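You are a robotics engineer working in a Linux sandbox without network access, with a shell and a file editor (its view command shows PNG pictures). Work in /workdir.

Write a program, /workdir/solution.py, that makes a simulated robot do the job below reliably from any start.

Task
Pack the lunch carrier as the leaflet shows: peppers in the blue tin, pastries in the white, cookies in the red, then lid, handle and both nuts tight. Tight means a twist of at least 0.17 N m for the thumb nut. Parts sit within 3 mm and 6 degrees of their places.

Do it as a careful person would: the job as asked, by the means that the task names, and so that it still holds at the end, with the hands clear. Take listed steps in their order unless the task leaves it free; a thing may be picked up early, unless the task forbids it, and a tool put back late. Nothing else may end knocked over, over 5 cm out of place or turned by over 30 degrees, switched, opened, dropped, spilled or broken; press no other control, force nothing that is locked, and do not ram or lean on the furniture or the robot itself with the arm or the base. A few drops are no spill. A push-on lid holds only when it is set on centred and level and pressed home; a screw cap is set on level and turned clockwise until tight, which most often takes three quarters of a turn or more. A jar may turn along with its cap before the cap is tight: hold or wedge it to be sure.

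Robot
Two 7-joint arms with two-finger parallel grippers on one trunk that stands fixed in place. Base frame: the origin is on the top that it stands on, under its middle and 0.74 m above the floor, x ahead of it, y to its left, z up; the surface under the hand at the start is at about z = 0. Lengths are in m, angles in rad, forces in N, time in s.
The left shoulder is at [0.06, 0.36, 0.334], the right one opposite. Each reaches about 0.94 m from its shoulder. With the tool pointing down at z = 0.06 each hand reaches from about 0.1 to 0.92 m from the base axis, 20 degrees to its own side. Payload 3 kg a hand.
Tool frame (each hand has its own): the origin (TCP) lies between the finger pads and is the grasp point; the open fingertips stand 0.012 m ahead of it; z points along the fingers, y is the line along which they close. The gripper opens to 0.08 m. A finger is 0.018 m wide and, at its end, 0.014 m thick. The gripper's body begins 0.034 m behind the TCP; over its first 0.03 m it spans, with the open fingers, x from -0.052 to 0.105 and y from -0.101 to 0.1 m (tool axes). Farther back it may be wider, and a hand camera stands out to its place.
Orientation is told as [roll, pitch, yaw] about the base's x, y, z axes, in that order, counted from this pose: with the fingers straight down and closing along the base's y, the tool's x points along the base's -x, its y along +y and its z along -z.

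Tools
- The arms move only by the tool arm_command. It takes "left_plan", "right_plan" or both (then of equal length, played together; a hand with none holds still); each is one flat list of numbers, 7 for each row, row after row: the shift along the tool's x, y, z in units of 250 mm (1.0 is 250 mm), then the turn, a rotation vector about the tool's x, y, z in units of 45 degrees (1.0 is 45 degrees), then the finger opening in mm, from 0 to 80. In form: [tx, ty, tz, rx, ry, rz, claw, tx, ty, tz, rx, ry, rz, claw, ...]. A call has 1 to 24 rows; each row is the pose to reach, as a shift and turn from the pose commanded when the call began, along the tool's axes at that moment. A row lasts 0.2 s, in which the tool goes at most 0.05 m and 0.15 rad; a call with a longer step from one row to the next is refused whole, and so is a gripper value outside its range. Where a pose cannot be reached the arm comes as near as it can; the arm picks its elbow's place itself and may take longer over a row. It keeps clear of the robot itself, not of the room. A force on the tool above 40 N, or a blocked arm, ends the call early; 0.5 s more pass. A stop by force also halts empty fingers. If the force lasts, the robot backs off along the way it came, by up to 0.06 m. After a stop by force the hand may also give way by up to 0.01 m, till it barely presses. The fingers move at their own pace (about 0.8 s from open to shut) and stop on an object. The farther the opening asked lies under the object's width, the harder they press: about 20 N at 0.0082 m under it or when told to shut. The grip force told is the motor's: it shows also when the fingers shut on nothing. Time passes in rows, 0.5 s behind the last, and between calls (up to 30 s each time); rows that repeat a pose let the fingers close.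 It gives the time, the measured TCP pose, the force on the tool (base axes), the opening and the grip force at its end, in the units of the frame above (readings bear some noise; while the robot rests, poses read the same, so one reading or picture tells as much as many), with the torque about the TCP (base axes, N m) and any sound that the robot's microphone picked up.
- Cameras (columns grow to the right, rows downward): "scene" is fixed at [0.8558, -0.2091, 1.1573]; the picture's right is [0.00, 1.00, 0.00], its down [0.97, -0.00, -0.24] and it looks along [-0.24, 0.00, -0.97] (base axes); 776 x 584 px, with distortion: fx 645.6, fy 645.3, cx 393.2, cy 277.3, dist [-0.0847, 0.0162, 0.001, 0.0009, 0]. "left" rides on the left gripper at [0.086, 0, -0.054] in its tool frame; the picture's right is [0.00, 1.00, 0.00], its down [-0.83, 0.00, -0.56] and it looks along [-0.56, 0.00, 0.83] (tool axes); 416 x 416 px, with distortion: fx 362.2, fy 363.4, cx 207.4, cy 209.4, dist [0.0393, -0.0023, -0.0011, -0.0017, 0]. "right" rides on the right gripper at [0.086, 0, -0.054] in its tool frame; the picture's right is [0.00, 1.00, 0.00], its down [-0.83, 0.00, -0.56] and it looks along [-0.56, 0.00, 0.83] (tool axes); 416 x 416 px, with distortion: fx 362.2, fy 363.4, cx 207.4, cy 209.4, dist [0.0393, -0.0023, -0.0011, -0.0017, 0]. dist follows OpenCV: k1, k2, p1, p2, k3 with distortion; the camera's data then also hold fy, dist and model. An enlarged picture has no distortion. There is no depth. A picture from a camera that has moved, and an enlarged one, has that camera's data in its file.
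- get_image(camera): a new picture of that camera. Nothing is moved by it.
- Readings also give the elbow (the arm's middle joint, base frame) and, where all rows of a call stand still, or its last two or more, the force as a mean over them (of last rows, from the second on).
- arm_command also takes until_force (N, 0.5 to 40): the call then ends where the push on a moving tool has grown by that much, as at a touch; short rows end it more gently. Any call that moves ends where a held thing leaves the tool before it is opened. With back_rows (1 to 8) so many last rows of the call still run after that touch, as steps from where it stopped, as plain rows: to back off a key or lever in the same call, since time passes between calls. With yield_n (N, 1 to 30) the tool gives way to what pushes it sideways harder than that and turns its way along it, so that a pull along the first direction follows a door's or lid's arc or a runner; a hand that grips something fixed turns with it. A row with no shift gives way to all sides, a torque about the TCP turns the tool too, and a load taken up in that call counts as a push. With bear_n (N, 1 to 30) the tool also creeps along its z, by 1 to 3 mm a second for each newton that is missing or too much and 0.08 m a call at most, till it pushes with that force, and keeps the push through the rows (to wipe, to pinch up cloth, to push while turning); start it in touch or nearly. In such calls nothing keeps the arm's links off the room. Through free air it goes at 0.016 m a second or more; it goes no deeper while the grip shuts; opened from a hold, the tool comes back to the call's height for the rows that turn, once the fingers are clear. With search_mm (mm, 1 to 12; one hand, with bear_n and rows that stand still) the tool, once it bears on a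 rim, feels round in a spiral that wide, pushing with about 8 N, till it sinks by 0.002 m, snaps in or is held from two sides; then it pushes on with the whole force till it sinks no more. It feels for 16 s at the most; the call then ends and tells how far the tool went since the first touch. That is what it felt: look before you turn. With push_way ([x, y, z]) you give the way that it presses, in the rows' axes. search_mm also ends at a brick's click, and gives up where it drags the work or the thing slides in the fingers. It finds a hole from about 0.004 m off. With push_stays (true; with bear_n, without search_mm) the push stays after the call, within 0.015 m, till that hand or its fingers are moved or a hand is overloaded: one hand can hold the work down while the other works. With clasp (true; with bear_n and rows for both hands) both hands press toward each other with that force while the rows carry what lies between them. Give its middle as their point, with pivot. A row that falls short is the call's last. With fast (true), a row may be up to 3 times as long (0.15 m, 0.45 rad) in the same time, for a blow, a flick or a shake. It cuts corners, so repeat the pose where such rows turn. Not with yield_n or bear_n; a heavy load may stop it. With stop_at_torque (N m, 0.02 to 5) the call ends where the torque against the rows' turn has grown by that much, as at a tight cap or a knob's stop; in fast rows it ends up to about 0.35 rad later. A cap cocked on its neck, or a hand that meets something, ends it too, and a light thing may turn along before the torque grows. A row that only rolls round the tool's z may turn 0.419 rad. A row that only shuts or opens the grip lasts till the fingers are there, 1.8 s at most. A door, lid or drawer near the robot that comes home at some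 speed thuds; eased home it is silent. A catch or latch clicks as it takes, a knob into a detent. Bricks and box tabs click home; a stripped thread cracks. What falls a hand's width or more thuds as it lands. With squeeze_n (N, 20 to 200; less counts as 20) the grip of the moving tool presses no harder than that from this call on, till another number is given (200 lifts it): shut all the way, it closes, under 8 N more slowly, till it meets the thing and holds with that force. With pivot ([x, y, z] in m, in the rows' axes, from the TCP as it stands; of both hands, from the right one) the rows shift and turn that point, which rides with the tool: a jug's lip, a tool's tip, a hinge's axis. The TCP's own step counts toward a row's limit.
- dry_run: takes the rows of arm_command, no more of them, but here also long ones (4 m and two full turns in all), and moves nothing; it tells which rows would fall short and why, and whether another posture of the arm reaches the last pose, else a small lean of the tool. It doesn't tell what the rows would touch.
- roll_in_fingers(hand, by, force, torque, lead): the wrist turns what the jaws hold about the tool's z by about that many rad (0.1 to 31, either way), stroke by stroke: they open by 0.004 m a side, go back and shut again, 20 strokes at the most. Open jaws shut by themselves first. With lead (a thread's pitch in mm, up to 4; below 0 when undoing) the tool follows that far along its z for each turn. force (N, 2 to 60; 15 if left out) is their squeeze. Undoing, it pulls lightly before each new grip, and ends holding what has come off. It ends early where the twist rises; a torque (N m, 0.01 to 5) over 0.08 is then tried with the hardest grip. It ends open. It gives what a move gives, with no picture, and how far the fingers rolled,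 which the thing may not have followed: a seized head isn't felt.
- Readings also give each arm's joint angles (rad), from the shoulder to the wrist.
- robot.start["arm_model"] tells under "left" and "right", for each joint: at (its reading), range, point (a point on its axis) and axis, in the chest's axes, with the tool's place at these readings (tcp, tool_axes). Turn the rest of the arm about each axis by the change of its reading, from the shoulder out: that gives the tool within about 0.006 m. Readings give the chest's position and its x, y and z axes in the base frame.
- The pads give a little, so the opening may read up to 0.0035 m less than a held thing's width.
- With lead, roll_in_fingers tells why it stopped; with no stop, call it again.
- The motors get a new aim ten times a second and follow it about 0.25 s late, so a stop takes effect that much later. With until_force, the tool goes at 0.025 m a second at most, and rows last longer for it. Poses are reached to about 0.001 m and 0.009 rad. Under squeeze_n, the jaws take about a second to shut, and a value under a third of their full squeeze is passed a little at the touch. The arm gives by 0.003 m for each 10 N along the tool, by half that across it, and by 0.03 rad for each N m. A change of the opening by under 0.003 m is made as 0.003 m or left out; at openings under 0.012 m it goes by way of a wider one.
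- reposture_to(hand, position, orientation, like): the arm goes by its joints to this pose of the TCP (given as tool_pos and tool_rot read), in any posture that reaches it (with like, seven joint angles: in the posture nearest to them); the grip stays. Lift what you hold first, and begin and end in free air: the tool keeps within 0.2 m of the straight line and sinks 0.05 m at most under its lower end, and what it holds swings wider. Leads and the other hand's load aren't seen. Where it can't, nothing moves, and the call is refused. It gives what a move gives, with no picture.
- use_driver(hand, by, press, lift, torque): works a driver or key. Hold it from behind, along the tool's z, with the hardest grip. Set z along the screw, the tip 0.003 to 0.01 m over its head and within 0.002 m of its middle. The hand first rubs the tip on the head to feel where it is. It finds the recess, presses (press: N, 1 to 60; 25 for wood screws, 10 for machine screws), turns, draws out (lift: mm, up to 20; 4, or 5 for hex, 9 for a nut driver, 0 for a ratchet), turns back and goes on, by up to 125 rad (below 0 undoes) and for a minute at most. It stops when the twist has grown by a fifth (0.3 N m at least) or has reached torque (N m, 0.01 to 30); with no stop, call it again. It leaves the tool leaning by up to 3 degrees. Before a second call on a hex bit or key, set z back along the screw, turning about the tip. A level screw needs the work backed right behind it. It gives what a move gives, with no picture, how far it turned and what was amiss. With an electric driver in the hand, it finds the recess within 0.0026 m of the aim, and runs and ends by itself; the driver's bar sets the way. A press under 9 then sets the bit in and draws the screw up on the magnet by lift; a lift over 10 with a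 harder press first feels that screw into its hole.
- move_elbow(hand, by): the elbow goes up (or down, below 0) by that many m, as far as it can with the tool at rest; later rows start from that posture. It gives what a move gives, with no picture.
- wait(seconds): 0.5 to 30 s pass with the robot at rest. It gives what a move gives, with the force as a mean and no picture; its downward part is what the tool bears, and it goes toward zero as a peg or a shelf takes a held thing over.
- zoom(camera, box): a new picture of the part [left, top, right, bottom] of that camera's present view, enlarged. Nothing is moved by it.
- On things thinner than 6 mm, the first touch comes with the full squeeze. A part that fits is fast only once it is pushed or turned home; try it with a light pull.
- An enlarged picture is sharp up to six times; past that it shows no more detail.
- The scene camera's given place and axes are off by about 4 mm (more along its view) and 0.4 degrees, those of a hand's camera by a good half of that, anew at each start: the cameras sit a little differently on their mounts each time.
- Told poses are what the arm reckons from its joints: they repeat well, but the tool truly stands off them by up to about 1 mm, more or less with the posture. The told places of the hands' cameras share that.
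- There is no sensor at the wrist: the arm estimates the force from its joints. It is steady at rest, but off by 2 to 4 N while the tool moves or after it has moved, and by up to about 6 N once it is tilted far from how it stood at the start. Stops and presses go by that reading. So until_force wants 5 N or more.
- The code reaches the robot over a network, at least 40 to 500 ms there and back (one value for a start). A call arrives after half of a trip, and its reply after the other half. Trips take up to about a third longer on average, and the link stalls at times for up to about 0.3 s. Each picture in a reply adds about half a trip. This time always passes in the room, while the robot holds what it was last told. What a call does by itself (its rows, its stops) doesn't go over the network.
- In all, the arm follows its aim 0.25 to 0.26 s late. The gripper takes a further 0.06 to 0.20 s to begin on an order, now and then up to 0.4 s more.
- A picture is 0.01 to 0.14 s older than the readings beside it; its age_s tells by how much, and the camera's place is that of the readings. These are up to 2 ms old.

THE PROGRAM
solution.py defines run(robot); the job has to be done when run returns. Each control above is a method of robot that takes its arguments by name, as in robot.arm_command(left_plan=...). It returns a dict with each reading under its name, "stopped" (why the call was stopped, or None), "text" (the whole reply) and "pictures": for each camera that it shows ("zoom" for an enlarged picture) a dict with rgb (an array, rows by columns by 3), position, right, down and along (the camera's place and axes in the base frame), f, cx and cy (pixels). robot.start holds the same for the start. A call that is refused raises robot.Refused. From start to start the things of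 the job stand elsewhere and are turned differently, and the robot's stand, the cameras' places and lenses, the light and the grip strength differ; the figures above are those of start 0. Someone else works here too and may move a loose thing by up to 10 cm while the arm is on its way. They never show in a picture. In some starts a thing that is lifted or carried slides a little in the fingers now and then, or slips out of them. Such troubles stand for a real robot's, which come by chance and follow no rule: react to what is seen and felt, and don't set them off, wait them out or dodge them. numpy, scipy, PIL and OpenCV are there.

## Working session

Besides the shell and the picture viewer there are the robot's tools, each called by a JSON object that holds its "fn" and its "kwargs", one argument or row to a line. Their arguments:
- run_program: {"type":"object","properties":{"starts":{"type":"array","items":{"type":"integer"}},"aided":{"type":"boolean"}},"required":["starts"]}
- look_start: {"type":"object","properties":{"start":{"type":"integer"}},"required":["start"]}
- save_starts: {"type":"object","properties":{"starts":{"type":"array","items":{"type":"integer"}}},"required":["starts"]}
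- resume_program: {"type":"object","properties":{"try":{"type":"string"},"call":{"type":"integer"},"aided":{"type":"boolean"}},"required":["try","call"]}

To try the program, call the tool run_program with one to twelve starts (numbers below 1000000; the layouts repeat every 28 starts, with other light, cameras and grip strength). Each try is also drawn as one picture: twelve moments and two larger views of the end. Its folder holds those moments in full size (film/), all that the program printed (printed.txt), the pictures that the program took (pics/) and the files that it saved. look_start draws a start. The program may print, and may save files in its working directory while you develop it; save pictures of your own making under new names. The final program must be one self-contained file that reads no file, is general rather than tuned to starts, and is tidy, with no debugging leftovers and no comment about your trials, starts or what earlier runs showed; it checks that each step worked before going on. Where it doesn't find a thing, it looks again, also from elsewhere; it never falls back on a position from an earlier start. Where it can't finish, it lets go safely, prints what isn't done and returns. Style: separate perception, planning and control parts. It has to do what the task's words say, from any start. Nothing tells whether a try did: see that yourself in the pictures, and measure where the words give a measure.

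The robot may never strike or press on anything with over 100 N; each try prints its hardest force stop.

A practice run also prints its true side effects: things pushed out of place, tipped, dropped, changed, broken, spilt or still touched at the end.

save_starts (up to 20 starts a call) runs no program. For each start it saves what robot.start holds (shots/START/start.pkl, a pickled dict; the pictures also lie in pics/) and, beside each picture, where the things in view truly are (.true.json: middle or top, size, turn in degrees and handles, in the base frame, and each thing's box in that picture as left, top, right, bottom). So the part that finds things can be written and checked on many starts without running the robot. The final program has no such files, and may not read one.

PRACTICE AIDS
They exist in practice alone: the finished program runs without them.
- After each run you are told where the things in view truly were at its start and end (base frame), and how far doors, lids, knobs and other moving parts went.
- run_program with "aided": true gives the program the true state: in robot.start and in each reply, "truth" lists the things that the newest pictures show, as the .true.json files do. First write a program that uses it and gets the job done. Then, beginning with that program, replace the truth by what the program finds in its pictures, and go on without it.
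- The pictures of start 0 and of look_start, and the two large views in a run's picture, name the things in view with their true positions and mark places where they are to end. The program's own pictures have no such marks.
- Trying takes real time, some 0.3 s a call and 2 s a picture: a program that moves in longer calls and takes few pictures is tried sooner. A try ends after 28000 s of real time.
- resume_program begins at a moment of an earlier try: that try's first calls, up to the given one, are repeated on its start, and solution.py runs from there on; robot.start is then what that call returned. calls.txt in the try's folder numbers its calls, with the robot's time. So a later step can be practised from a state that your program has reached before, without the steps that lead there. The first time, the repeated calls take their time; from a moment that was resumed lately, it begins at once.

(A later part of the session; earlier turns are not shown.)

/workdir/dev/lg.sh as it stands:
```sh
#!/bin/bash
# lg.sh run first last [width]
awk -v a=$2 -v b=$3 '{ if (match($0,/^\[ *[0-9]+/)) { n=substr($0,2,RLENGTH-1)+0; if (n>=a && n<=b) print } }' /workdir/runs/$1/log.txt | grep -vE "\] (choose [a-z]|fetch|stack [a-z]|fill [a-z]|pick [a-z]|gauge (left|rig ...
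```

```bash
cd /workdir; for r in 025_start14 025_start11 027_start17; do echo == $r; grep -A14 "] twist $" runs/$r/log.txt | grep -E "arm|twist ->" | cut -c1-150 | sed 's/  */ /g' | head -24; done; grep -l stop_at_torque runs/*/calls.txt
```

```text
== 025_start14
[ 503 899.2] arm {'left_plan': 8, 'squeeze_n': 200} l [ 488.5 -255.5 166.9] h-47.3 F[-1.1 1.5 -0.7] Tz0.0 w23.7/25.0 
[ 504 900.0] arm {'left_plan': 1} l [ 488.5 -255.6 166.9] h-51.8 F[-0.1 1.4 -0.7] Tz0.27 w23.9/24.9 
[ 505 900.9] arm {'left_plan': 1} l [ 488.5 -255.6 166.9] h-57.0 F[-0.9 0.9 -0.5] Tz0.25 w24.2/25.0 
[ 506 901.6] arm {'left_plan': 1} l [ 488.5 -255.6 166.9] h-62.1 F[-0.6 2. 0.8] Tz0.08 w24.2/24.7 
[ 507 902.5] arm {'left_plan': 1} l [ 488.5 -255.7 166.9] h-67.3 F[ 0.6 2.4 -0.1] Tz0.02 w23.9/25.4 
[ 508 903.3] arm {'left_plan': 1} l [ 488.5 -255.7 166.9] h-72.6 F[ 0.8 1.4 -0.2] Tz0.17 w23.7/25.0 
[ 509 904.1] arm {'left_plan': 1} l [ 488.4 -255.7 166.9] h-77.4 F[0.5 0.9 0.7] Tz-0.02 w23.1/24.8 
[ 510 904.9] arm {'left_plan': 1} l [ 488.4 -255.7 166.9] h-82.1 F[-0.3 3.1 0.3] Tz0.17 w22.7/25.0 
[ 511 905.7] arm {'left_plan': 1} l [ 488.4 -255.8 166.9] h-86.6 F[-0.6 2. 1.2] Tz0.35 w23.0/25.3 
[ 512 906.7] arm {'left_plan': 1} l [ 488.4 -255.8 166.9] h-87.2 F[-0.7 2.5 0.6] Tz0.03 w30.9/0.1 
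[ 512 906.7] twist -> 0.32 cpu 0.1
[ 513 907.5] arm {'left_plan': 1} l [ 488.4 -255.9 166.9] h-87.2 F[-0.7 2.5 0.6] Tz0.04 w30.9/0.0 
[ 514 908.6] arm {'left_plan': 2} l [ 488.4 -254.7 216.3] h-87.2 F[-0.2 1. -1.1] Tz0.04 w30.9/0.0 
[ 525 926.1] arm {'left_plan': 8, 'squeeze_n': 200} l [ 519.5 -117.6 167.6] h-47.1 F[2.4 3.3 0.4] Tz-0.15 w23.2/25.5 
[ 526 926.9] arm {'left_plan': 1} l [ 519.4 -117.5 167.4] h-52.1 F[2.3 3.4 0. ] Tz-0.04 w22.7/25.5 
[ 527 927.7] arm {'left_plan': 1} l [ 519.6 -117.5 167.4] h-56.6 F[1.7 5.1 1.1] Tz0.37 w22.8/25.1 
[ 528 928.6] arm {'left_plan': 1} l [ 519.6 -117.4 167.4] h-61.9 F[1.3 2. 0.7] Tz0.26 w23.4/25.0 
[ 529 929.6] arm {'left_plan': 1} l [ 518.5 -118.3 167.4] h-62.5 F[-1.1 1.1 -0.1] Tz-0.04 w30.4/0.1 
[ 529 929.6] twist -> 0.30 cpu 0.0
[ 530 930.4] arm {'left_plan': 1} l [ 518.6 -118.2 167.4] h-62.4 F[-1.2 1.1 -0.1] Tz-0.03 w30.4/0.1 
[ 531 931.4] arm {'left_plan': 2} l [ 518.6 -118.3 216.1] h-62.4 F[-0.4 0.8 0.5] Tz-0.06 w30.4/0.1 
[ 532 935.5] arm {'left_plan': 16, 'right_plan': 16} l [481.3 500.3 353.6] h-0.2 F[-0.2 0.4 -0.2] Tz-0.03 w30.4/0.0 r [ 479. -500.1 353.5] h-0
== 025_start11
[ 699 1487.5] arm {'left_plan': 8, 'squeeze_n': 200} l [ 473.8 -239.4 167.5] h-36.5 F[-0.5 0.2 -0.2] Tz-0.05 w24.0/22.3 
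[ 700 1488.5] arm {'left_plan': 1} l [ 473.9 -239.4 167.5] h-41.4 F[-1.1 0.3 -0.1] Tz-0.03 w24.3/22.5 
[ 701 1489.5] arm {'left_plan': 1} l [ 473.9 -239.5 167.5] h-46.6 F[-0.5 -0.1 -0.3] Tz-0.03 w24.3/22.2 
[ 702 1490.5] arm {'left_plan': 1} l [ 473.8 -239.5 167.5] h-51.3 F[0. 0.1 0.6] Tz-0.03 w24.3/21.9 
[ 703 1491.5] arm {'left_plan': 1} l [ 473.8 -239.6 167.5] h-56.5 F[-0.6 0.2 0.9] Tz-0.17 w23.8/21.9 
[ 704 1492.5] arm {'left_plan': 1} l [ 473.7 -239.6 167.5] h-61.9 F[-0.4 1.3 0.8] Tz-0.15 w23.2/21.9 
[ 705 1493.6] arm {'left_plan': 1} l [ 473.8 -239.6 167.5] h-66.6 F[-1.2 0.5 0.8] Tz-0.12 w22.7/22.0 
[ 706 1494.6] arm {'left_plan': 1} l [ 473.7 -239.7 167.6] h-71.0 F[-1.6 -1.2 0.4] Tz0.13 w22.7/21.9 
[ 707 1495.7] arm {'left_plan': 1} l [ 473.6 -239.6 167.6] h-76.2 F[-2.3 -2.8 0.2] Tz0.07 w23.2/21.5 
[ 708 1496.9] arm {'left_plan': 1} l [ 474. -239.2 167.4] h-76.6 F[-1.8 -0.2 -0.1] Tz-0.17 w31.1/0.1 
[ 708 1496.9] twist -> 0.24 cpu 0.1
[ 709 1497.9] arm {'left_plan': 1} l [ 473.9 -239.3 167.4] h-76.6 F[-1.8 -0.3 0.2] Tz-0.16 w31.1/0.0 
[ 710 1499.1] arm {'left_plan': 2} l [ 474. -239. 215.3] h-76.6 F[-0.7 0.9 0.3] Tz-0.15 w31.1/0.0 
[ 721 1519.3] arm {'left_plan': 8, 'squeeze_n': 200} l [477.8 -99. 167.6] h-36.1 F[0.2 1.5 0.2] Tz-0.06 w23.0/21.9 
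[ 722 1520.3] arm {'left_plan': 1} l [477.9 -99. 167.6] h-41.0 F[0.2 3.1 0.7] Tz0.14 w23.5/21.7 
[ 723 1521.6] arm {'left_plan': 1} l [ 477.3 -100.1 167.6] h-41.5 F[-0.1 1.1 0.7] Tz-0.11 w30.5/0.1 
[ 723 1521.6] twist -> 0.25 cpu 0.0
[ 724 1522.6] arm {'left_plan': 1} l [ 477.4 -100. 167.7] h-41.5 F[-0.2 1.1 0.7] Tz-0.12 w30.5/0.1 
[ 725 1523.8] arm {'left_plan': 2} l [477.1 -99.5 216. ] h-41.5 F[ 0. -0.8 -1. ] Tz-0.15 w30.5/0.0 
[ 726 1527.9] arm {'left_plan': 16, 'right_plan': 16} l [479.5 500.3 353. ] h-0.3 F[ 0.6 -0.7 1.3] Tz-0.09 w30.5/0.0 r [ 480.1 -499.8 353.7] h-0
== 027_start17
[ 501 869.1] arm {'left_plan': 8, 'squeeze_n': 200} l [ 460.1 -233.7 167.1] h-35.4 F[-0.5 0.5 0.5] Tz0.02 w23.6/23.7 
[ 502 869.9] arm {'left_plan': 1} l [ 460.1 -233.7 167.1] h-40.5 F[-0.8 0.2 1.5] Tz-0.11 w23.1/24.3 
[ 503 870.7] arm {'left_plan': 1} l [ 460. -233.7 167.1] h-45.2 F[-0.2 0. 0.4] Tz0.24 w22.8/23.6 
[ 504 871.5] arm {'left_plan': 1} l [ 460.1 -233.9 167.1] h-50.0 F[-1. -0.9 0.8] Tz0.25 w23.0/24.1 
[ 505 872.3] arm {'left_plan': 1} l [ 460.1 -233.9 167.1] h-54.9 F[ 0.2 -0.9 1.1] Tz0.22 w23.5/24.3 
[ 506 873.8] arm {'left_plan': 1} l [ 460. -234. 167.1] h-55.5 F[ 0.2 -1. 0.9] Tz-0.06 w30.4/0.0 
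[ 506 873.8] twist -> 0.28 cpu 0.1
[ 507 874.6] arm {'left_plan': 1} l [ 460. -234. 167.1] h-55.5 F[ 0.2 -0.8 1.1] Tz-0.06 w30.4/0.2 
[ 508 875.6] arm {'left_plan': 2} l [ 459.5 -233.3 216.3] h-55.4 F[-0.3 0. -0.3] Tz0.01 w30.4/0.0 
[ 517 888.1] arm {'left_plan': 8, 'squeeze_n': 200} l [460.6 -92.6 167. ] h-35.6 F[0.9 0.2 0.5] Tz0.05 w23.8/24.3 
[ 518 888.9] arm {'left_plan': 1} l [460.8 -92.8 167. ] h-40.9 F[0.9 0.8 0.9] Tz-0.05 w23.3/23.9 
[ 519 889.7] arm {'left_plan': 1} l [460.9 -92.8 167. ] h-45.8 F[-0.1 -1.1 0.8] Tz0.04 w22.8/24.5 
[ 520 890.5] arm {'left_plan': 1} l [460.8 -92.7 167. ] h-50.3 F[-0.3 -0.4 0.8] Tz0.26 w22.8/24.1 
[ 521 891.3] arm {'left_plan': 1} l [460.7 -92.7 167. ] h-55.1 F[-0.1 -0.3 0.7] Tz0.29 w23.3/24.0 
[ 522 892.3] arm {'left_plan': 1} l [460.7 -92.8 166.9] h-55.7 F[-0.2 -0.7 0.7] Tz-0.03 w30.3/0.1 
[ 522 892.3] twist -> 0.32 cpu 0.1
[ 523 893.1] arm {'left_plan': 1} l [460.6 -92.8 166.9] h-55.7 F[-0.2 -0.5 0.7] Tz-0.04 w30.3/0.0 
[ 524 894.1] arm {'left_plan': 2} l [460.7 -92.9 216.7] h-55.7 F[-0.2 -0.7 0.2] Tz-0.04 w30.3/0.1 
[ 525 898.0] arm {'left_plan': 16, 'right_plan': 16} l [480.7 499.9 360.2] h-0.1 F[0.7 0. 1.8] Tz0.11 w30.3/0.1 r [ 429.7 -649.8 359.6] h0.2 F[
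```

```bash
cd /workdir; bash dev/lg.sh 027_start13 347 392 330 | cut -c1-330
```

```text
[ 347 606.1] fit073 confirm | nut p=[ 468.87 -203.81 158.22] yaw=18.9 tilt=2.8 q=0.76 d=[0.37 0.12 0.21] r=[-2.74 -0.56 0.01] | frame p=[ 534.7 -180.81 -0. ] yaw=18.7 tilt=0.0 q=0.56 d=[ 0.04 0.15 -0. ] r=[-0. -0. -0.2] slips [[0.2, 0.3, 0.3], [-0.2, -0.3, 0.4]] paint 1.00 cpu 2.1
[ 347 606.1] confirm -> rel [-69.73 -0.66 158. ] want (-70.0, 0, 158.0) error 0.7 mm 0.0 deg cpu 2.2
[ 347 606.1] done packing a nut
[ 347 606.1] ===== 17 packing a nut
[ 347 606.1] inspect nut
[ 348 612.5] arm {L: 13} l [652.3 264.9 166.3] h170.0 F[-0.9 0.4 0.6] Tz-0.02 w37.4/0.1 
[ 350 615.9] arm {L: 12} l [613.9 328.3 165.6] h-109.8 F[0.6 0. 0.5] Tz-0.03 w37.4/0.0 
[ 351 615.9] inspect -> nut p=[595.19 270.87 5. ] yaw=-4.8 tilt=26.9 q=0.73 cpu 1.0
[ 353 615.9] choose -> left pick [596.38 277.79 18.82] h-95 lean 27 release [ 601. -158.36 173.5 ] h-161 lean 0 gripcost 0.0 cpu 0.4
[ 354 619.2] arm {L: 5} l [596.3 276.6 63.4] h-94.2 F[-1. 0.2 1.6] Tz-0.12 w37.4/0.1 
[ 355 619.2] fit074 pick | nut p=[596.11 271.91 5.16] yaw=-93.0 tilt=24.1 q=0.85 d=[0.39 0.82 0.28] r=[ 2.51 -4.42 2.73] slips [[0.0, 0.0, -0.4]] 
[ 356 622.2] arm {L: 4, U: 6.0} l [596.5 278.1 19.2] h-93.4 F[-1.5 1.1 1.4] Tz0.09 w37.4/0.1 
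[ 357 623.6] arm {L: 1, sq: 200} l [596.4 278.3 19.2] h-93.3 F[-1.5 1.1 1.5] Tz0.1 w22.5/43.7 
[ 358 624.7] arm {L: 2} l [596.1 277.8 43.9] h-93.4 F[-1.2 1.6 -2. ] Tz-0.1 w22.5/43.7 
[ 359 624.7] fit075 holds | nut p=[596.17 269.81 30.31] yaw=-93.1 tilt=24.7 q=0.88 d=[-0.11 -1.53 0.41] r=[-0.6 -0.01 -0. ] slips [[0.1, 0.3, -0.1]] paint 1.00 cpu 0.1
[ 359 624.7] pick -> True cpu 0.5
[ 360 628.1] arm {L: 11} l [ 601.3 -157.4 195.2] h-161.0 F[-0.7 0.7 0.9] Tz-0.12 w22.5/44.4 
[ 363 631.3] arm {R: 9} r [ 403.1 -408.4 363.4] h60.0 F[-1.3 -1.6 -0.7] Tz-0.15 w38.6/0.1 
[ 364 631.3] fit076 gauge | nut p=[ 599.62 -158.11 178.82] yaw=-161.2 tilt=0.6 q=0.80 d=[ 0.34 0.32 -0.09] r=[-0.32 0.63 0. ] | frame p=[ 534.67 -181.53 0. ] yaw=19.3 tilt=0.0 q=0.57 d=[-0.02 -0.71 0. ] r=[-0. 0. 0.62] slips [[0.6, 0.0, -0.8], [-0.8, -0.4, -0.0], [0.3, -0.2, 0.3]] paint 1.00 cpu 2.8
[ 364 631.3] gauge -> load in tool [-1.4 -0.21 15.76] nominal [ 0. 0. 15.5] rot [-0.08 -1.33 0.16] cpu 2.9
[ 365 636.1] arm {L: 2, U: 12.0} l [ 601.5 -158.1 175.4] h-161.0 F[0. 0.7 3. ] Tz-0.12 w22.5/44.1 
[ 366 636.1] fit077 holds | nut p=[ 600.73 -158.11 160.27] yaw=-161.2 tilt=1.1 q=0.82 d=[0.21 0.05 0.66] r=[ 0.38 -1.12 -0. ] slips [[-0.1, 0.0, -0.2]] paint 1.00 cpu 0.1
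[ 367 637.5] arm {L: 1, U: 12.0} l [ 601.9 -158.1 173.7] h-161.0 F[-2. 4.6 9.6] Tz-0.16 w22.5/44.0 
[ 368 637.5] STALL left want [ 601.69 -158.19 169.37] h-161 gap 4.331670439358527 0.32486702581728266 [ 0.81 0.8 -0.06 1.28 0.03 1.06 -2.06] [ 0.05 -0.78 -0.35 2.72 0.22 1.04 -1.37] every row is in reach
[ 369 639.2] arm {L: 1} l [ 601.8 -158.1 173.6] h-161.0 F[-1. -0.3 2.8] Tz-0.14 w37.5/0.1 
[ 370 640.2] arm {L: 1} l [ 601. -158. 211.2] h-160.5 F[0. 0.5 0.6] Tz0.03 w37.5/0.0 
[ 371 640.2] STALL left want [ 601.87 -158.1 216.38] h-161 gap 5.257031361499612 0.5315230318565716 [ 0.81 0.76 -0.06 1.25 0.02 1.13 -2.04] [ 0.05 -0.78 -0.35 2.72 0.22 1.04 -1.37] every row is in reach
[ 373 643.3] arm {R: 9} r [ 666.2 -409. 363.6] h119.9 F[-2. 1.5 -0.2] Tz-0.05 w38.6/0.0 
[ 374 643.3] fit078 confirm | nut p=[ 601.47 -158.84 157.71] yaw=19.3 tilt=2.7 q=0.76 d=[ 0.62 -0.23 -0.3 ] r=[-2.41 -1.11 -0. ] | frame p=[ 534.35 -179.26 -0. ] yaw=19.9 tilt=0.0 q=0.59 d=[-0.32 2.27 -0. ] r=[-0. 0. 0.58] slips [[0.4, 0.0, 0.1], [-0.3, -0.5, -0.0]] paint 1.00 cpu 1.7
[ 374 643.3] MISHAP in confirm the nut does not sit in its place
[ 374 643.3] take_stock
[ 375 646.3] arm {L: 1} l [ 600.9 -158.3 216.9] h-160.5 F[ 0.3 1.6 -0.3] Tz-0.05 w37.5/0.0 
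[ 375 646.3] survey
[ 376 651.6] arm {L: 22, R: 22} l [399.3 151.2 460.4] h0.0 F[-0.8 -1.9 -2.7] Tz0.08 w37.5/0.0 r [ 308.4 -419.6 485.5] h0.2 F[-0.9 1. 0. ] Tz0.03 w38.6/0.0 
[ 379 654.9] arm {L: 6, R: 6} l [561.8 249.6 356.5] h-0.4 F[-2.7 -0.5 -0.9] Tz-0.07 w37.5/0.1 r [ 520.4 -281. 427.4] h0.1 F[-0.6 2.5 0.9] Tz0.17 w38.6/0.1 
[ 382 657.6] arm {L: 6, R: 6} l [560.7 29.5 357.3] h-0.4 F[-0.2 0.3 -1.4] Tz-0.06 w37.5/0.1 r [ 539.4 -521.3 427.7] h0.0 F[-2.5 1.8 0.5] Tz0.3 w38.6/0.2 
[ 384 657.6] survey -> 
[ 384 657.6] inspect nut
[ 385 663.7] arm {R: 9} r [ 625.4 -741.7 168.7] h-40.1 F[-1.3 -0.4 -1.2] Tz0.0 w38.6/0.1 
[ 387 667.1] arm {R: 12} r [ 699.6 -728.3 167.4] h-120.0 F[-0.7 0.5 0. ] Tz-0.1 w38.6/0.0 
[ 388 668.3] elbow right [-0.29 0.8 -0.31 1.34 0.24 1.04 1.45] 
[ 389 668.3] MISHAP in inspect the nut is not where it was seen
[ 389 668.3] take_stock
[ 390 671.4] arm {R: 2} r [ 699.2 -728.4 216.7] h-119.8 F[ 0.2 0. -0.6] Tz-0.13 w38.6/0.1 
[ 390 671.4] survey
[ 391 676.1] arm {L: 18, R: 18} l [398.9 149.9 461.5] h0.1 F[-0.6 1.1 -0.4] Tz-0.01 w37.5/0.0 r [ 306.7 -419. 483.4] h0.0 F[-0.9 1.3 -1.4] Tz0.0 w38.6/0.0 
```

```bash
cd /workdir; bash dev/lg.sh 027_start17 348 405 300 | grep -v "^[a-z]" | cut -c1-300
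```

```text
[ 348 579.0] fit072 confirm | nut p=[ 461.31 -235.2 159.23] yaw=89.7 tilt=2.2 q=0.80 d=[ 0.6 -0.44 1.22] r=[-2.11 -0.66 0. ] | frame p=[ 460.71 -165.42 -0. ] yaw=90.4 tilt=0.0 q=0.56 d=[-0.29 -0.88 -0. ] r=[-0. -0. 0.73] slips [[-0.4, -0.2, 0.4], [0.5, 0.5, 0.4]] paint 1.00 cpu 2.0
[ 348 579.0] confirm -> rel [-69.78 -0.07 158. ] want (-70.0, 0, 158.0) error 0.2 mm 0.0 deg cpu 2.1
[ 348 579.0] done packing a nut
[ 348 579.0] ===== 17 packing a nut
[ 350 579.0] choose -> left pick [624.01 286.1 15.5 ] h-90 lean 0 release [460.17 -95.42 173.5 ] h-90 lean 0 gripcost 0.0 cpu 0.4
[ 351 585.5] arm {L: 15} l [624.1 286.5 62.8] h-90.3 F[0.1 0.6 0.5] Tz-0.08 w37.7/0.1 
[ 352 585.5] fit073 pick | nut p=[624.4 286.2 0. ] yaw=-90.0 tilt=0.0 q=0.79 d=[0.39 0.1 0. ] r=[-0. 0. -0.] slips [[-0.0, 0.0, -1.2]] 
[ 353 588.4] arm {L: 3, U: 6.0} l [624.4 286.5 15.5] h-89.8 F[ 0.5 -0.5 1.2] Tz-0.07 w37.7/0.0 
[ 354 589.6] arm {L: 1, sq: 200} l [624.4 286.6 15.5] h-89.8 F[ 0.6 -0.5 1.2] Tz-0.08 w22.8/24.0 
[ 355 590.6] arm {L: 2} l [623.7 286.9 39.8] h-89.8 F[ 0.2 -1.5 -0.7] Tz-0.05 w22.8/24.5 
[ 356 590.6] fit074 holds | nut p=[623.87 285.52 24.87] yaw=-90.0 tilt=0.7 q=0.64 d=[ 0.17 -0.91 0.57] r=[-0.73 0.02 -0. ] slips [[-0.7, 0.2, -0.1]] paint 0.67 cpu 0.1
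[ 356 590.6] pick -> True cpu 0.5
[ 357 593.8] arm {L: 11} l [461.3 -94.7 194.6] h-89.3 F[ 0.7 -0.3 0.5] Tz-0.06 w22.8/24.0 
[ 360 596.5] arm {R: 9} r [ 630.1 -366.1 363.5] h130.0 F[-0.8 0.6 1.1] Tz0.12 w38.8/0.0 
[ 361 596.5] fit075 gauge | nut p=[461.88 -95.76 179.45] yaw=-89.4 tilt=0.3 q=0.77 d=[ 0.15 -0.03 0.09] r=[ 0. -0.16 0. ] | frame p=[ 459.63 -164.38 -0. ] yaw=90.3 tilt=0.0 q=0.58 d=[-1.08 1.04 -0. ] r=[-0. -0. -0.18] slips [[-0.1, 0.2, 0.2], [0.1, 0.0, 0.3], [-0.4, -0.5, 0.1]] paint 1.00 cpu 3.0
[ 361 596.5] gauge -> load in tool [-1.41 0.28 14.84] nominal [ 0. 0. 15.5] rot [ 0.03 -0.73 0.22] cpu 3.1
[ 362 601.2] arm {L: 2, U: 12.0} l [459.6 -93.8 178.6] h-89.3 F[-2.9 2.1 6.8] Tz-0.08 w22.8/23.9 
[ 363 601.2] fit076 holds | nut p=[460. -95.32 163.45] yaw=-89.5 tilt=0.3 q=0.64 d=[ 0.03 -0.24 -0.3 ] r=[-0.09 0.12 -0. ] slips [[-0.1, 0.1, 0.1]] paint 0.67 cpu 0.1
[ 364 602.6] arm {L: 1, U: 12.0} l [459.4 -93.9 178.1] h-89.3 F[-0.9 0.4 0.6] Tz0.0 w22.8/24.1 l changed by as much as was asked; 
[ 364 602.6] MISHAP in stack the nut sticks on its way down
[ 364 602.6] take_stock
[ 365 602.6] fit077 holds | nut p=[459.78 -95.49 162.89] yaw=-89.5 tilt=1.1 q=0.64 d=[ 0.03 -0.21 -0.06] r=[1.28 0.45 0.01] slips [[-0.1, 0.0, 0.0]] paint 0.63 cpu 0.1
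[ 366 603.7] arm {L: 1} l [460. -93.3 195. ] h-89.3 F[-0.9 0.3 0. ] Tz0.03 w22.8/24.2 
[ 366 603.7] set_down left 
[ 367 606.8] arm {L: 11} l [624.8 288.5 39.8] h-89.7 F[-0.5 -1.7 0.3] Tz-0.05 w22.8/23.8 
[ 368 608.3] arm {L: 2, U: 6.0} l [623.5 288.1 16.3] h-89.7 F[-1.2 -0.2 1.1] Tz0.03 w22.8/24.3 
[ 369 609.3] arm {L: 1} l [623.4 288.1 16.3] h-89.7 F[-1.3 -0.3 1.5] Tz0.02 w37.7/0.1 
[ 370 610.3] arm {L: 1} l [624. 287.6 56.2] h-89.7 F[ 0.4 -0.2 1.2] Tz0.03 w37.7/0.0 
[ 371 611.7] arm {L: 4} l [623.4 288. 216.5] h-89.7 F[ 0.7 -0.5 -0.2] Tz-0.1 w37.7/0.0 
[ 371 611.7] survey
[ 372 616.5] arm {L: 20, R: 20} l [399.1 150.3 461.9] h-0.1 F[0.2 0. 1. ] Tz-0.17 w37.7/0.2 r [ 307.8 -419.8 485.3] h0.0 F[ 1. -0.6 0.2] Tz-0.09 w38.8/0.1 
[ 375 619.4] arm {L: 6, R: 6} l [561. 249.5 356.9] h-0.2 F[-1.8 -0.5 2.2] Tz-0.17 w37.7/0.1 r [ 520.8 -280.8 427.5] h-0.1 F[-0.4 0.8 0.7] Tz0.09 w38.8/0.0 
[ 378 622.3] arm {L: 6, R: 6} l [560.5 30.3 357.1] h-0.2 F[-1. 0.3 2.2] Tz-0.11 w37.7/0.1 r [ 541.7 -519. 427.1] h-0.1 F[-0.3 1. 0.2] Tz0.11 w38.8/0.0 
[ 380 622.3] survey -> 
[ 380 622.3] inspect nut
[ 381 626.6] arm {L: 9} l [593.9 236.8 167.3] h60.3 F[ 0.2 -0.4 1.6] Tz-0.02 w37.7/0.0 
[ 383 629.8] arm {L: 12} l [568. 307.4 166.9] h-20.1 F[ 0.9 -0.8 1.1] Tz-0.05 w37.7/0.1 
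[ 384 629.8] inspect -> nut p=[624.24 287.69 -0. ] yaw=0.0 tilt=0.0 q=0.83 cpu 0.7
[ 386 629.8] choose -> left pick [624.24 287.69 15.5 ] h-90 lean 0 release [460.4 -94.18 173.5 ] h-90 lean 0 gripcost 0.0 cpu 0.4
[ 387 633.4] arm {L: 10} l [624.2 287.5 60.2] h-90.0 F[-1. -0.3 1.8] Tz0.03 w37.7/0.2 
[ 388 633.4] fit078 pick | nut p=[623.99 287.57 0. ] yaw=-90.0 tilt=0.0 q=0.79 d=[-0.25 -0.12 0. ] r=[-0. 0. -0.] slips [[0.0, 0.0, -1.2]] 
[ 389 636.3] arm {L: 3, U: 6.0} l [624. 287.6 15.7] h-90.0 F[0.2 0. 0.4] Tz0.03 w37.7/0.0 
[ 390 637.5] arm {L: 1, sq: 200} l [624. 287.6 15.7] h-90.0 F[0.5 0.2 0.4] Tz0.03 w22.8/23.7 
[ 391 638.5] arm {L: 2} l [623.2 287.8 40.2] h-90.0 F[ 0. 0.2 -0.9] Tz-0.07 w22.8/24.0 
[ 392 638.5] fit079 holds | nut p=[623.38 286.97 24.66] yaw=-90.0 tilt=0.7 q=0.70 d=[ 0.18 -0.73 0.16] r=[-0.73 -0. 0. ] slips [[-0.7, 0.2, -0.0]] paint 0.67 cpu 0.1
[ 392 638.5] pick -> True cpu 0.5
[ 393 642.9] arm {L: 13, R: 13} l [460.2 -94.3 193.5] h-90.1 F[0. 0.5 0.5] Tz0.02 w22.8/24.2 r [ 370.3 -412. 363.5] h70.2 F[ 0. -0.8 0.9] Tz-0.1 w38.8/0.1 
[ 396 646.5] arm {R: 9} r [ 628.1 -365.7 364.2] h130.0 F[-0.9 0.7 1.2] Tz0.06 w38.8/0.1 
[ 397 646.5] fit080 gauge | nut p=[460.9 -95.14 178.33] yaw=-90.1 tilt=0.3 q=0.76 d=[ 0.17 -0.38 0.48] r=[-0.24 -0.1 0. ] | frame p=[ 458.84 -164.6 -0. ] yaw=89.6 tilt=0.0 q=0.62 d=[-1.33 -0.41 -0. ] r=[-0. 0. -0.2] slips [[-0.1, 0.3, 0.5], [-0.0, 0.0, 0.2], [-0.2, -0.2, 0.3]] paint 0.96 cpu 2.4
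[ 397 646.5] gauge -> load in tool [-1.2 0.4 15.06] nominal [ 0. 0. 15.5] rot [-0.22 -0.86 -0.01] cpu 2.5
[ 398 650.5] arm {L: 2, U: 12.0} l [459. -93.6 173.6] h-90.2 F[-2.4 0.4 1. ] Tz0.05 w22.8/24.2 
[ 399 650.5] fit081 holds | nut p=[459.32 -94.46 157.91] yaw=-90.2 tilt=0.4 q=0.65 d=[ 0.04 0.12 -0.61] r=[-0.5 0.03 0. ] slips [[-0.2, -0.0, 0.1]] paint 0.67 cpu 0.1
[ 400 651.6] arm {L: 1, U: 12.0} l [459.1 -93.6 173.5] h-90.2 F[-3.9 2.1 7.7] Tz0.04 w22.8/24.1 
[ 401 653.2] arm {L: 1} l [459.1 -93.6 173.5] h-90.2 F[-0.6 -0.8 2.3] Tz0.04 w37.7/0.1 
[ 402 654.0] arm {L: 1} l [458.8 -93.7 213.2] h-90.2 F[ 0. -0.4 1.1] Tz-0.14 w37.7/0.1 
[ 404 657.4] arm {R: 9} r [ 369.4 -411.1 363.3] h70.1 F[ 0.4 -0.6 1. ] Tz-0.03 w38.8/0.0 
[ 405 657.4] fit082 confirm | nut p=[459.56 -94.07 157.42] yaw=89.6 tilt=2.3 q=0.78 d=[ 0.19 0.75 -0.58] r=[-2.23 -0.55 -0. ] | frame p=[ 459.43 -164.42 -0. ] yaw=89.4 tilt=0.0 q=0.62 d=[0.58 0.18 0. ] r=[ 0. 0. -0.21] slips [[-0.0, -0.1, -0.1], [-0.1, 0.0, 0.1]] paint 1.00 cpu 1.9
[ 405 657.4] confirm -> rel [ 70.34 0.6 158. ] want (70.0, 0, 158.0) error 0.7 mm 0.0 deg cpu 1.9
[ 405 657.4] done packing a nut
[ 405 657.4] ===== 18 running the second nut down
[ 405 657.4] screw 
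```

```bash
cd /workdir; python3 - <<'E'
import cv2,numpy as np
a=cv2.imread('runs/027_start17/fit075_gauge.jpg'); b=cv2.imread('runs/027_start13/fit078_confirm.jpg')
print(a.shape,b.shape)
a=cv2.resize(a,(1920,640)); b=cv2.resize(b,(1280,640)); b=np.hstack([b,np.zeros((640,640,3),np.uint8)])
cv2.imwrite('v/tmp.png',np.vstack([a,b]))
E
cat src/b_fit.py
```

```text
(832, 2496, 3) (832, 1664, 3)
# ======================================================================================================
# Perception: pictures, and the fitting of known shapes to their edges
# ======================================================================================================

class View:
    """One picture with its camera. `blinds` are placed solids that may hide what is looked for."""

    def __init__(self, picture, mount=None, blinds=()):
        self.rgb = np.asarray(picture['rgb'])
        axes = np.c_[picture['right'], picture['down'], picture['along']]
        self.told = Pose(picture['position'], Rotation.from_matrix(axes).as_matrix())
        self.mount = mount or Pose()
        self.focal = np.array([picture['f'], picture.get('fy', picture['f'])], float)
        self.middle = np.array([picture['cx'], picture['cy']], float)
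        self.lens = np.array(picture.get('dist', np.zeros(5)), float)
        self.size = np.array(self.rgb.shape[1::-1])
        self.blinds = list(blinds)
        self.slip = np.zeros(3)
        red, green, blue = cv2.split(cv2.GaussianBlur(self.rgb.astype(np.float32), (0, 0), 0.8))
        self.tones = cv2.merge([(red + green + blue) / 3, 1.6 * (red - green), 1.6 * ((red + green) / 2 - blue)])

    @property
    def camera(self):
        return (self.told @ self.mount).shifted(self.slip)

    def project(self, points):
        local = self.camera.inverse()(np.atleast_2d(points))
        x, y = np.clip(local[:, :2] / np.maximum(local[:, 2:], 1e-3), -2, 2).T
        k1, k2, p1, p2, _ = self.lens
        r2 = x * x + y * y
        grow = 1 + k1 * r2 + k2 * r2 * r2
        bent = np.c_[x * grow + 2 * p1 * x * y + p2 * (r2 + 2 * x * x),
                     y * grow + p1 * (r2 + 2 * y * y) + 2 * p2 * x * y]
        return bent * self.focal + self.middle

    def rays(self, pixels):
        matrix = np.array([[self.focal[0], 0, self.middle[0]], [0, self.focal[1], self.middle[1]], [0, 0, 1]])
        flat = cv2.undistortPoints(np.array(pixels, float).reshape(-1, 1, 2), matrix, self.lens)[:, 0]
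        return unit(np.c_[flat, np.ones(len(flat))] @ self.camera.R.T)

    def on_plane(self, pixels, z):
        rays, eye = self.rays(pixels), self.camera.p
        return eye + rays * (z - eye[2]) / np.minimum(rays[:, 2:], -1e-3)

    def scale(self, point):
        """Pixels per metre at a point."""
        return self.focal[0] / max((point - self.camera.p) @ self.camera.R[:, 2], 0.02)

    @cached_property
    def free_area(self):
        """A mask of the picture without its border and its blinds."""
        mask = np.pad(np.ones(self.size[::-1] - 6, np.uint8), 3)
        for solid, pose, _ in self.blinds:
            if self.camera.inverse()(pose(solid.points))[:, 2].min() > 0.01:
                hull = cv2.convexHull(self.project(pose(solid.points)).astype(np.int32))
                cv2.fillConvexPoly(mask, hull, 0)
        return cv2.erode(mask, np.ones((9, 9)))

    def inside(self, pixels, border=3):
        return ((pixels > border) & (pixels < self.size - 1 - border)).all(1)

    def sees(self, points, blinds=()):
        """Which points lie in the picture and are not hidden."""
        points = np.atleast_2d(points)
        seen, eye = self.inside(self.project(points)), self.camera.p
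        for solid, pose, margin in itertools.chain(self.blinds, blinds):
            back = pose.inverse()
            seen &= ~solid.hides(back(points), back(eye), margin)
        return seen


def sample(image, pixels):
    pixels = np.asarray(pixels, np.float32)
    return cv2.remap(image, pixels[..., 0], pixels[..., 1], cv2.INTER_LINEAR, borderMode=cv2.BORDER_REPLICATE)


def blinds_of(bodies, margin=0.7 * MM):
    return [(solid, body.pose, margin) for body in bodies for solid in body.shape.solids]


def outline(view, points):
    """Evenly spaced points on the outline of a convex piece, with the outline's direction."""
    pixels = view.project(points)
    order = cv2.convexHull(pixels.astype(np.float32), returnPoints=False)[:, 0]
    order = np.append(order, order[0])
    run = np.r_[0, np.cumsum(np.linalg.norm(np.diff(pixels[order], axis=0), axis=1))]
    count = int(np.clip(run[-1] / 4, 12, 110))
    stations = (np.arange(count) + 0.5) * run[-1] / count
    leg = np.clip(np.searchsorted(run, stations) - 1, 0, len(order) - 2)
    share = ((stations - run[leg]) / np.maximum(run[leg + 1] - run[leg], 1e-9))[:, None]
    start, end = points[order[leg]], points[order[leg + 1]]
    return start + share * (end - start), unit(end - start)


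def contours(view, body, blinds=()):
    """The visible contour points of a body and their normals in the picture."""
    solids = body.shape.solids
    curves = [outline(view, body.pose(solid.points)) for solid in solids if solid.drawn]
    curves += [(body.pose(points), tangents @ body.pose.R.T) for points, tangents in body.shape.edges]
    points, tangents = (np.vstack(part) for part in zip(*curves))
    lifted = points + unit(view.camera.p - points) * 2.5 * MM
    seen = view.sees(lifted, [(solid, body.pose, -0.35 * MM) for solid in solids] + list(blinds))
    points, tangents = points[seen], tangents[seen]
    run = unit(view.project(points + tangents * 1e-4) - view.project(points))
    return points, np.c_[run[:, 1], -run[:, 0]]


def edge_peaks(view, pixels, normals, reach):
    """Along each normal, the offsets and strengths (0 to 1) of the clearest edges within reach."""
    step = max(1.0, reach / 16)
    offsets = np.arange(-reach - 2 * step, reach + 2.01 * step, step)
    along = np.c_[-normals[:, 1], normals[:, 0]][:, None]
    spots = pixels[:, None] + offsets[None, :, None] * normals[:, None]
    profile = sum(sample(view.tones, spots + side * 1.5 * along) for side in (-1, 0, 1)) / 3
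    slope = np.linalg.norm(profile[:, 2:] - profile[:, :-2], axis=2) / (profile[:, 1:-1, 0] + 50)
    before, here, after = slope[:, :-2], slope[:, 1:-1], slope[:, 2:]
    strength = np.where((here >= before) & (here > after), here ** 2 / (here ** 2 + 0.11 ** 2), 0)
    fine = 0.5 * (before - after) / np.minimum(before - 2 * here + after, -1e-9)
    best = np.argsort(-strength * np.exp(-0.5 * (offsets[2:-2] / reach) ** 2), axis=1)[:, :4]
    rows = np.arange(len(pixels))[:, None]
    return offsets[2:-2][best] + step * np.clip(fine[rows, best], -1, 1), strength[rows, best]


def belief(shifts, turns, axes=np.eye(3)):
    """How firmly a pose is known, from its spreads in millimetres and degrees along and about some axes."""
    spreads = np.broadcast_to(shifts, 3) * MM, np.broadcast_to(turns, 3) * DEG
    return block_diag(*(axes @ np.diag(spread ** -2.0) @ axes.T for spread in spreads))


LOOSE = belief(5, 10)
RESTING = belief((20, 20, 0.02), (0.01, 0.01, 20))  # flat on its support, anywhere
STANDING = belief((2.5, 2.5, 0.02), (0.01, 0.01, 1.5))  # flat on its support, about where it was last seen
MOUNTED, FIXED = belief(2, 0.3), belief(1e-4, 1e-5)
PRESENT, CERTAIN = 0.38, 0.5  # the least quality of a fit that counts: for an expected pose, and for any pose
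EDGE_NOISE = 2.0  # pixels; neighbouring samples share their errors, so this is set high


def fit(bodies, views, beliefs, reach=4 * MM, scenery=(), calibrate=False, nudge=()):
    """Move the bodies until their contours lie on the pictures' edges. Returns the merit of the outcome.

    `beliefs` tells for each body how firmly its present pose is known. Each view may slip off its told place a little;
    with `calibrate`, the mount of the camera that took them is fitted too. `nudge` offsets the start of the search.
    Each body's quality is set to the share of its contour that found an edge.
    """
    starts = [Pose(body.centre, body.pose.R) for body in bodies]
    first_view, first_mount = 6 * len(bodies), 6 * len(bodies) + 3 * len(views)
    slip = (0.4 if calibrate else 1.2) * MM
    prior = block_diag(*beliefs, np.eye(3 * len(views)) / slip ** 2, MOUNTED if calibrate else FIXED)

    def offsets():
        moves = [np.r_[body.centre - start.p, turn_vector(body.pose.R @ start.R.T)] for body, start in zip(bodies, starts)]
        mount = np.r_[views[0].mount.p, turn_vector(views[0].mount.R)] * calibrate
        return np.concatenate(moves + [view.slip for view in views] + [mount])

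    def move(change):
        for b, body in enumerate(bodies):
            rotation = turn(change[6 * b + 3:6 * b + 6]) @ body.pose.R
            body.pose = Pose(body.centre + change[6 * b:6 * b + 3] - rotation @ body.shape.centre, rotation)
        for v, view in enumerate(views):
            view.slip = view.slip + change[first_view + 3 * v:first_view + 3 * v + 3]
            if calibrate:
                view.mount = view.mount @ Pose(change[first_mount:first_mount + 3], turn(change[first_mount + 3:]))

    move(np.r_[nudge, np.zeros(len(prior) - len(nudge))] - offsets() * (np.arange(len(prior)) >= first_view))
    for narrowing in (1.0, 0.5, 0.25, 0.1):
        marks = []
        for (b, body), (v, view) in itertools.product(enumerate(bodies), enumerate(views)):
            others = blinds_of([other for other in (*bodies, *scenery) if other is not body])
            points, normals = contours(view, body, others)
            if len(points) > 5:
                span = max(3.0, reach * narrowing * view.scale(body.centre))
                pixels = view.project(points)
                peaks, strengths = edge_peaks(view, pixels, normals, span)
                targets = (pixels * normals).sum(1)[:, None] + peaks
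                marks.append((b, v, body.pose.inverse()(points), normals, targets, strengths, span))
        for tightening in (0.6, 0.45, 0.33):
            normal_matrix, pull, support = prior.copy(), -prior @ offsets(), np.zeros((len(bodies), 2))
            for b, v, local, normals, targets, strengths, span in marks:
                body, view = bodies[b], views[v]
                points, camera = body.pose(local), view.camera
                misses = targets - (view.project(points) * normals).sum(1)[:, None]
                likely = strengths * np.exp(-0.5 * (misses / (span * tightening)) ** 2)
                miss = (likely * misses).sum(1) / (likely.sum(1) + 1e-9)
                weight = likely.sum(1) / (likely.sum(1) + 0.25) / max(EDGE_NOISE, span * tightening) ** 2
                seen = camera.inverse()(points)
                slope = np.c_[normals, -(normals * seen[:, :2]).sum(1) / seen[:, 2]] * view.focal[0] / seen[:, 2:]
                world = slope @ camera.R.T
                jacobian = np.c_[world, np.cross(points - body.centre, world), -world, -slope, -np.cross(seen, slope)]
                if body.shape.round:
                    jacobian[:, 3:6] -= np.outer(jacobian[:, 3:6] @ body.pose.R[:, 2], body.pose.R[:, 2])
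                slots = np.r_[6 * b + np.arange(6), first_view + 3 * v + np.arange(3), first_mount + np.arange(6)]
                normal_matrix[np.ix_(slots, slots)] += jacobian.T @ (jacobian * weight[:, None])
                pull[slots] += jacobian.T @ (weight * miss)
                tolerance = max(1.2, 0.4 * MM * view.scale(body.centre))
                support[b] += (strengths * np.exp(-0.5 * (misses / tolerance) ** 2)).max(1).sum(), len(points)
            move(np.linalg.solve(normal_matrix, pull))
    for body, (found, sought) in zip(bodies, support):
        body.quality = found / max(sought, 25)
    return sum(body.quality for body in bodies) - 0.003 * offsets() @ prior @ offsets()


def fit_well(bodies, views, beliefs, reach=4 * MM, scenery=(), calibrate=False):
    """Fit from several starts and keep the best outcome, since a contour may lock on to a neighbouring edge."""
    poses, nudges = [body.pose for body in bodies], [()]
    for b, (body, firmness) in enumerate(zip(bodies, beliefs)):
        for block, step in ((np.s_[:3], 4 * MM), (np.s_[3:], 5 * DEG))[:1 if body.shape.round else 2]:
            values, axes = np.linalg.eigh(firmness[block, block])
            nudges += [np.r_[np.zeros(6 * b + (block.start or 0)), side * step * axis]
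                       for value, axis in zip(values, axes.T) if value ** -0.5 > 0.39 * step for side in SIDES]

    def merit(nudge):
        for body, pose in zip(bodies, poses):
            body.pose = pose
        return fit(bodies, views, beliefs, reach, scenery, calibrate, nudge)

    merit(max(nudges, key=merit))
```

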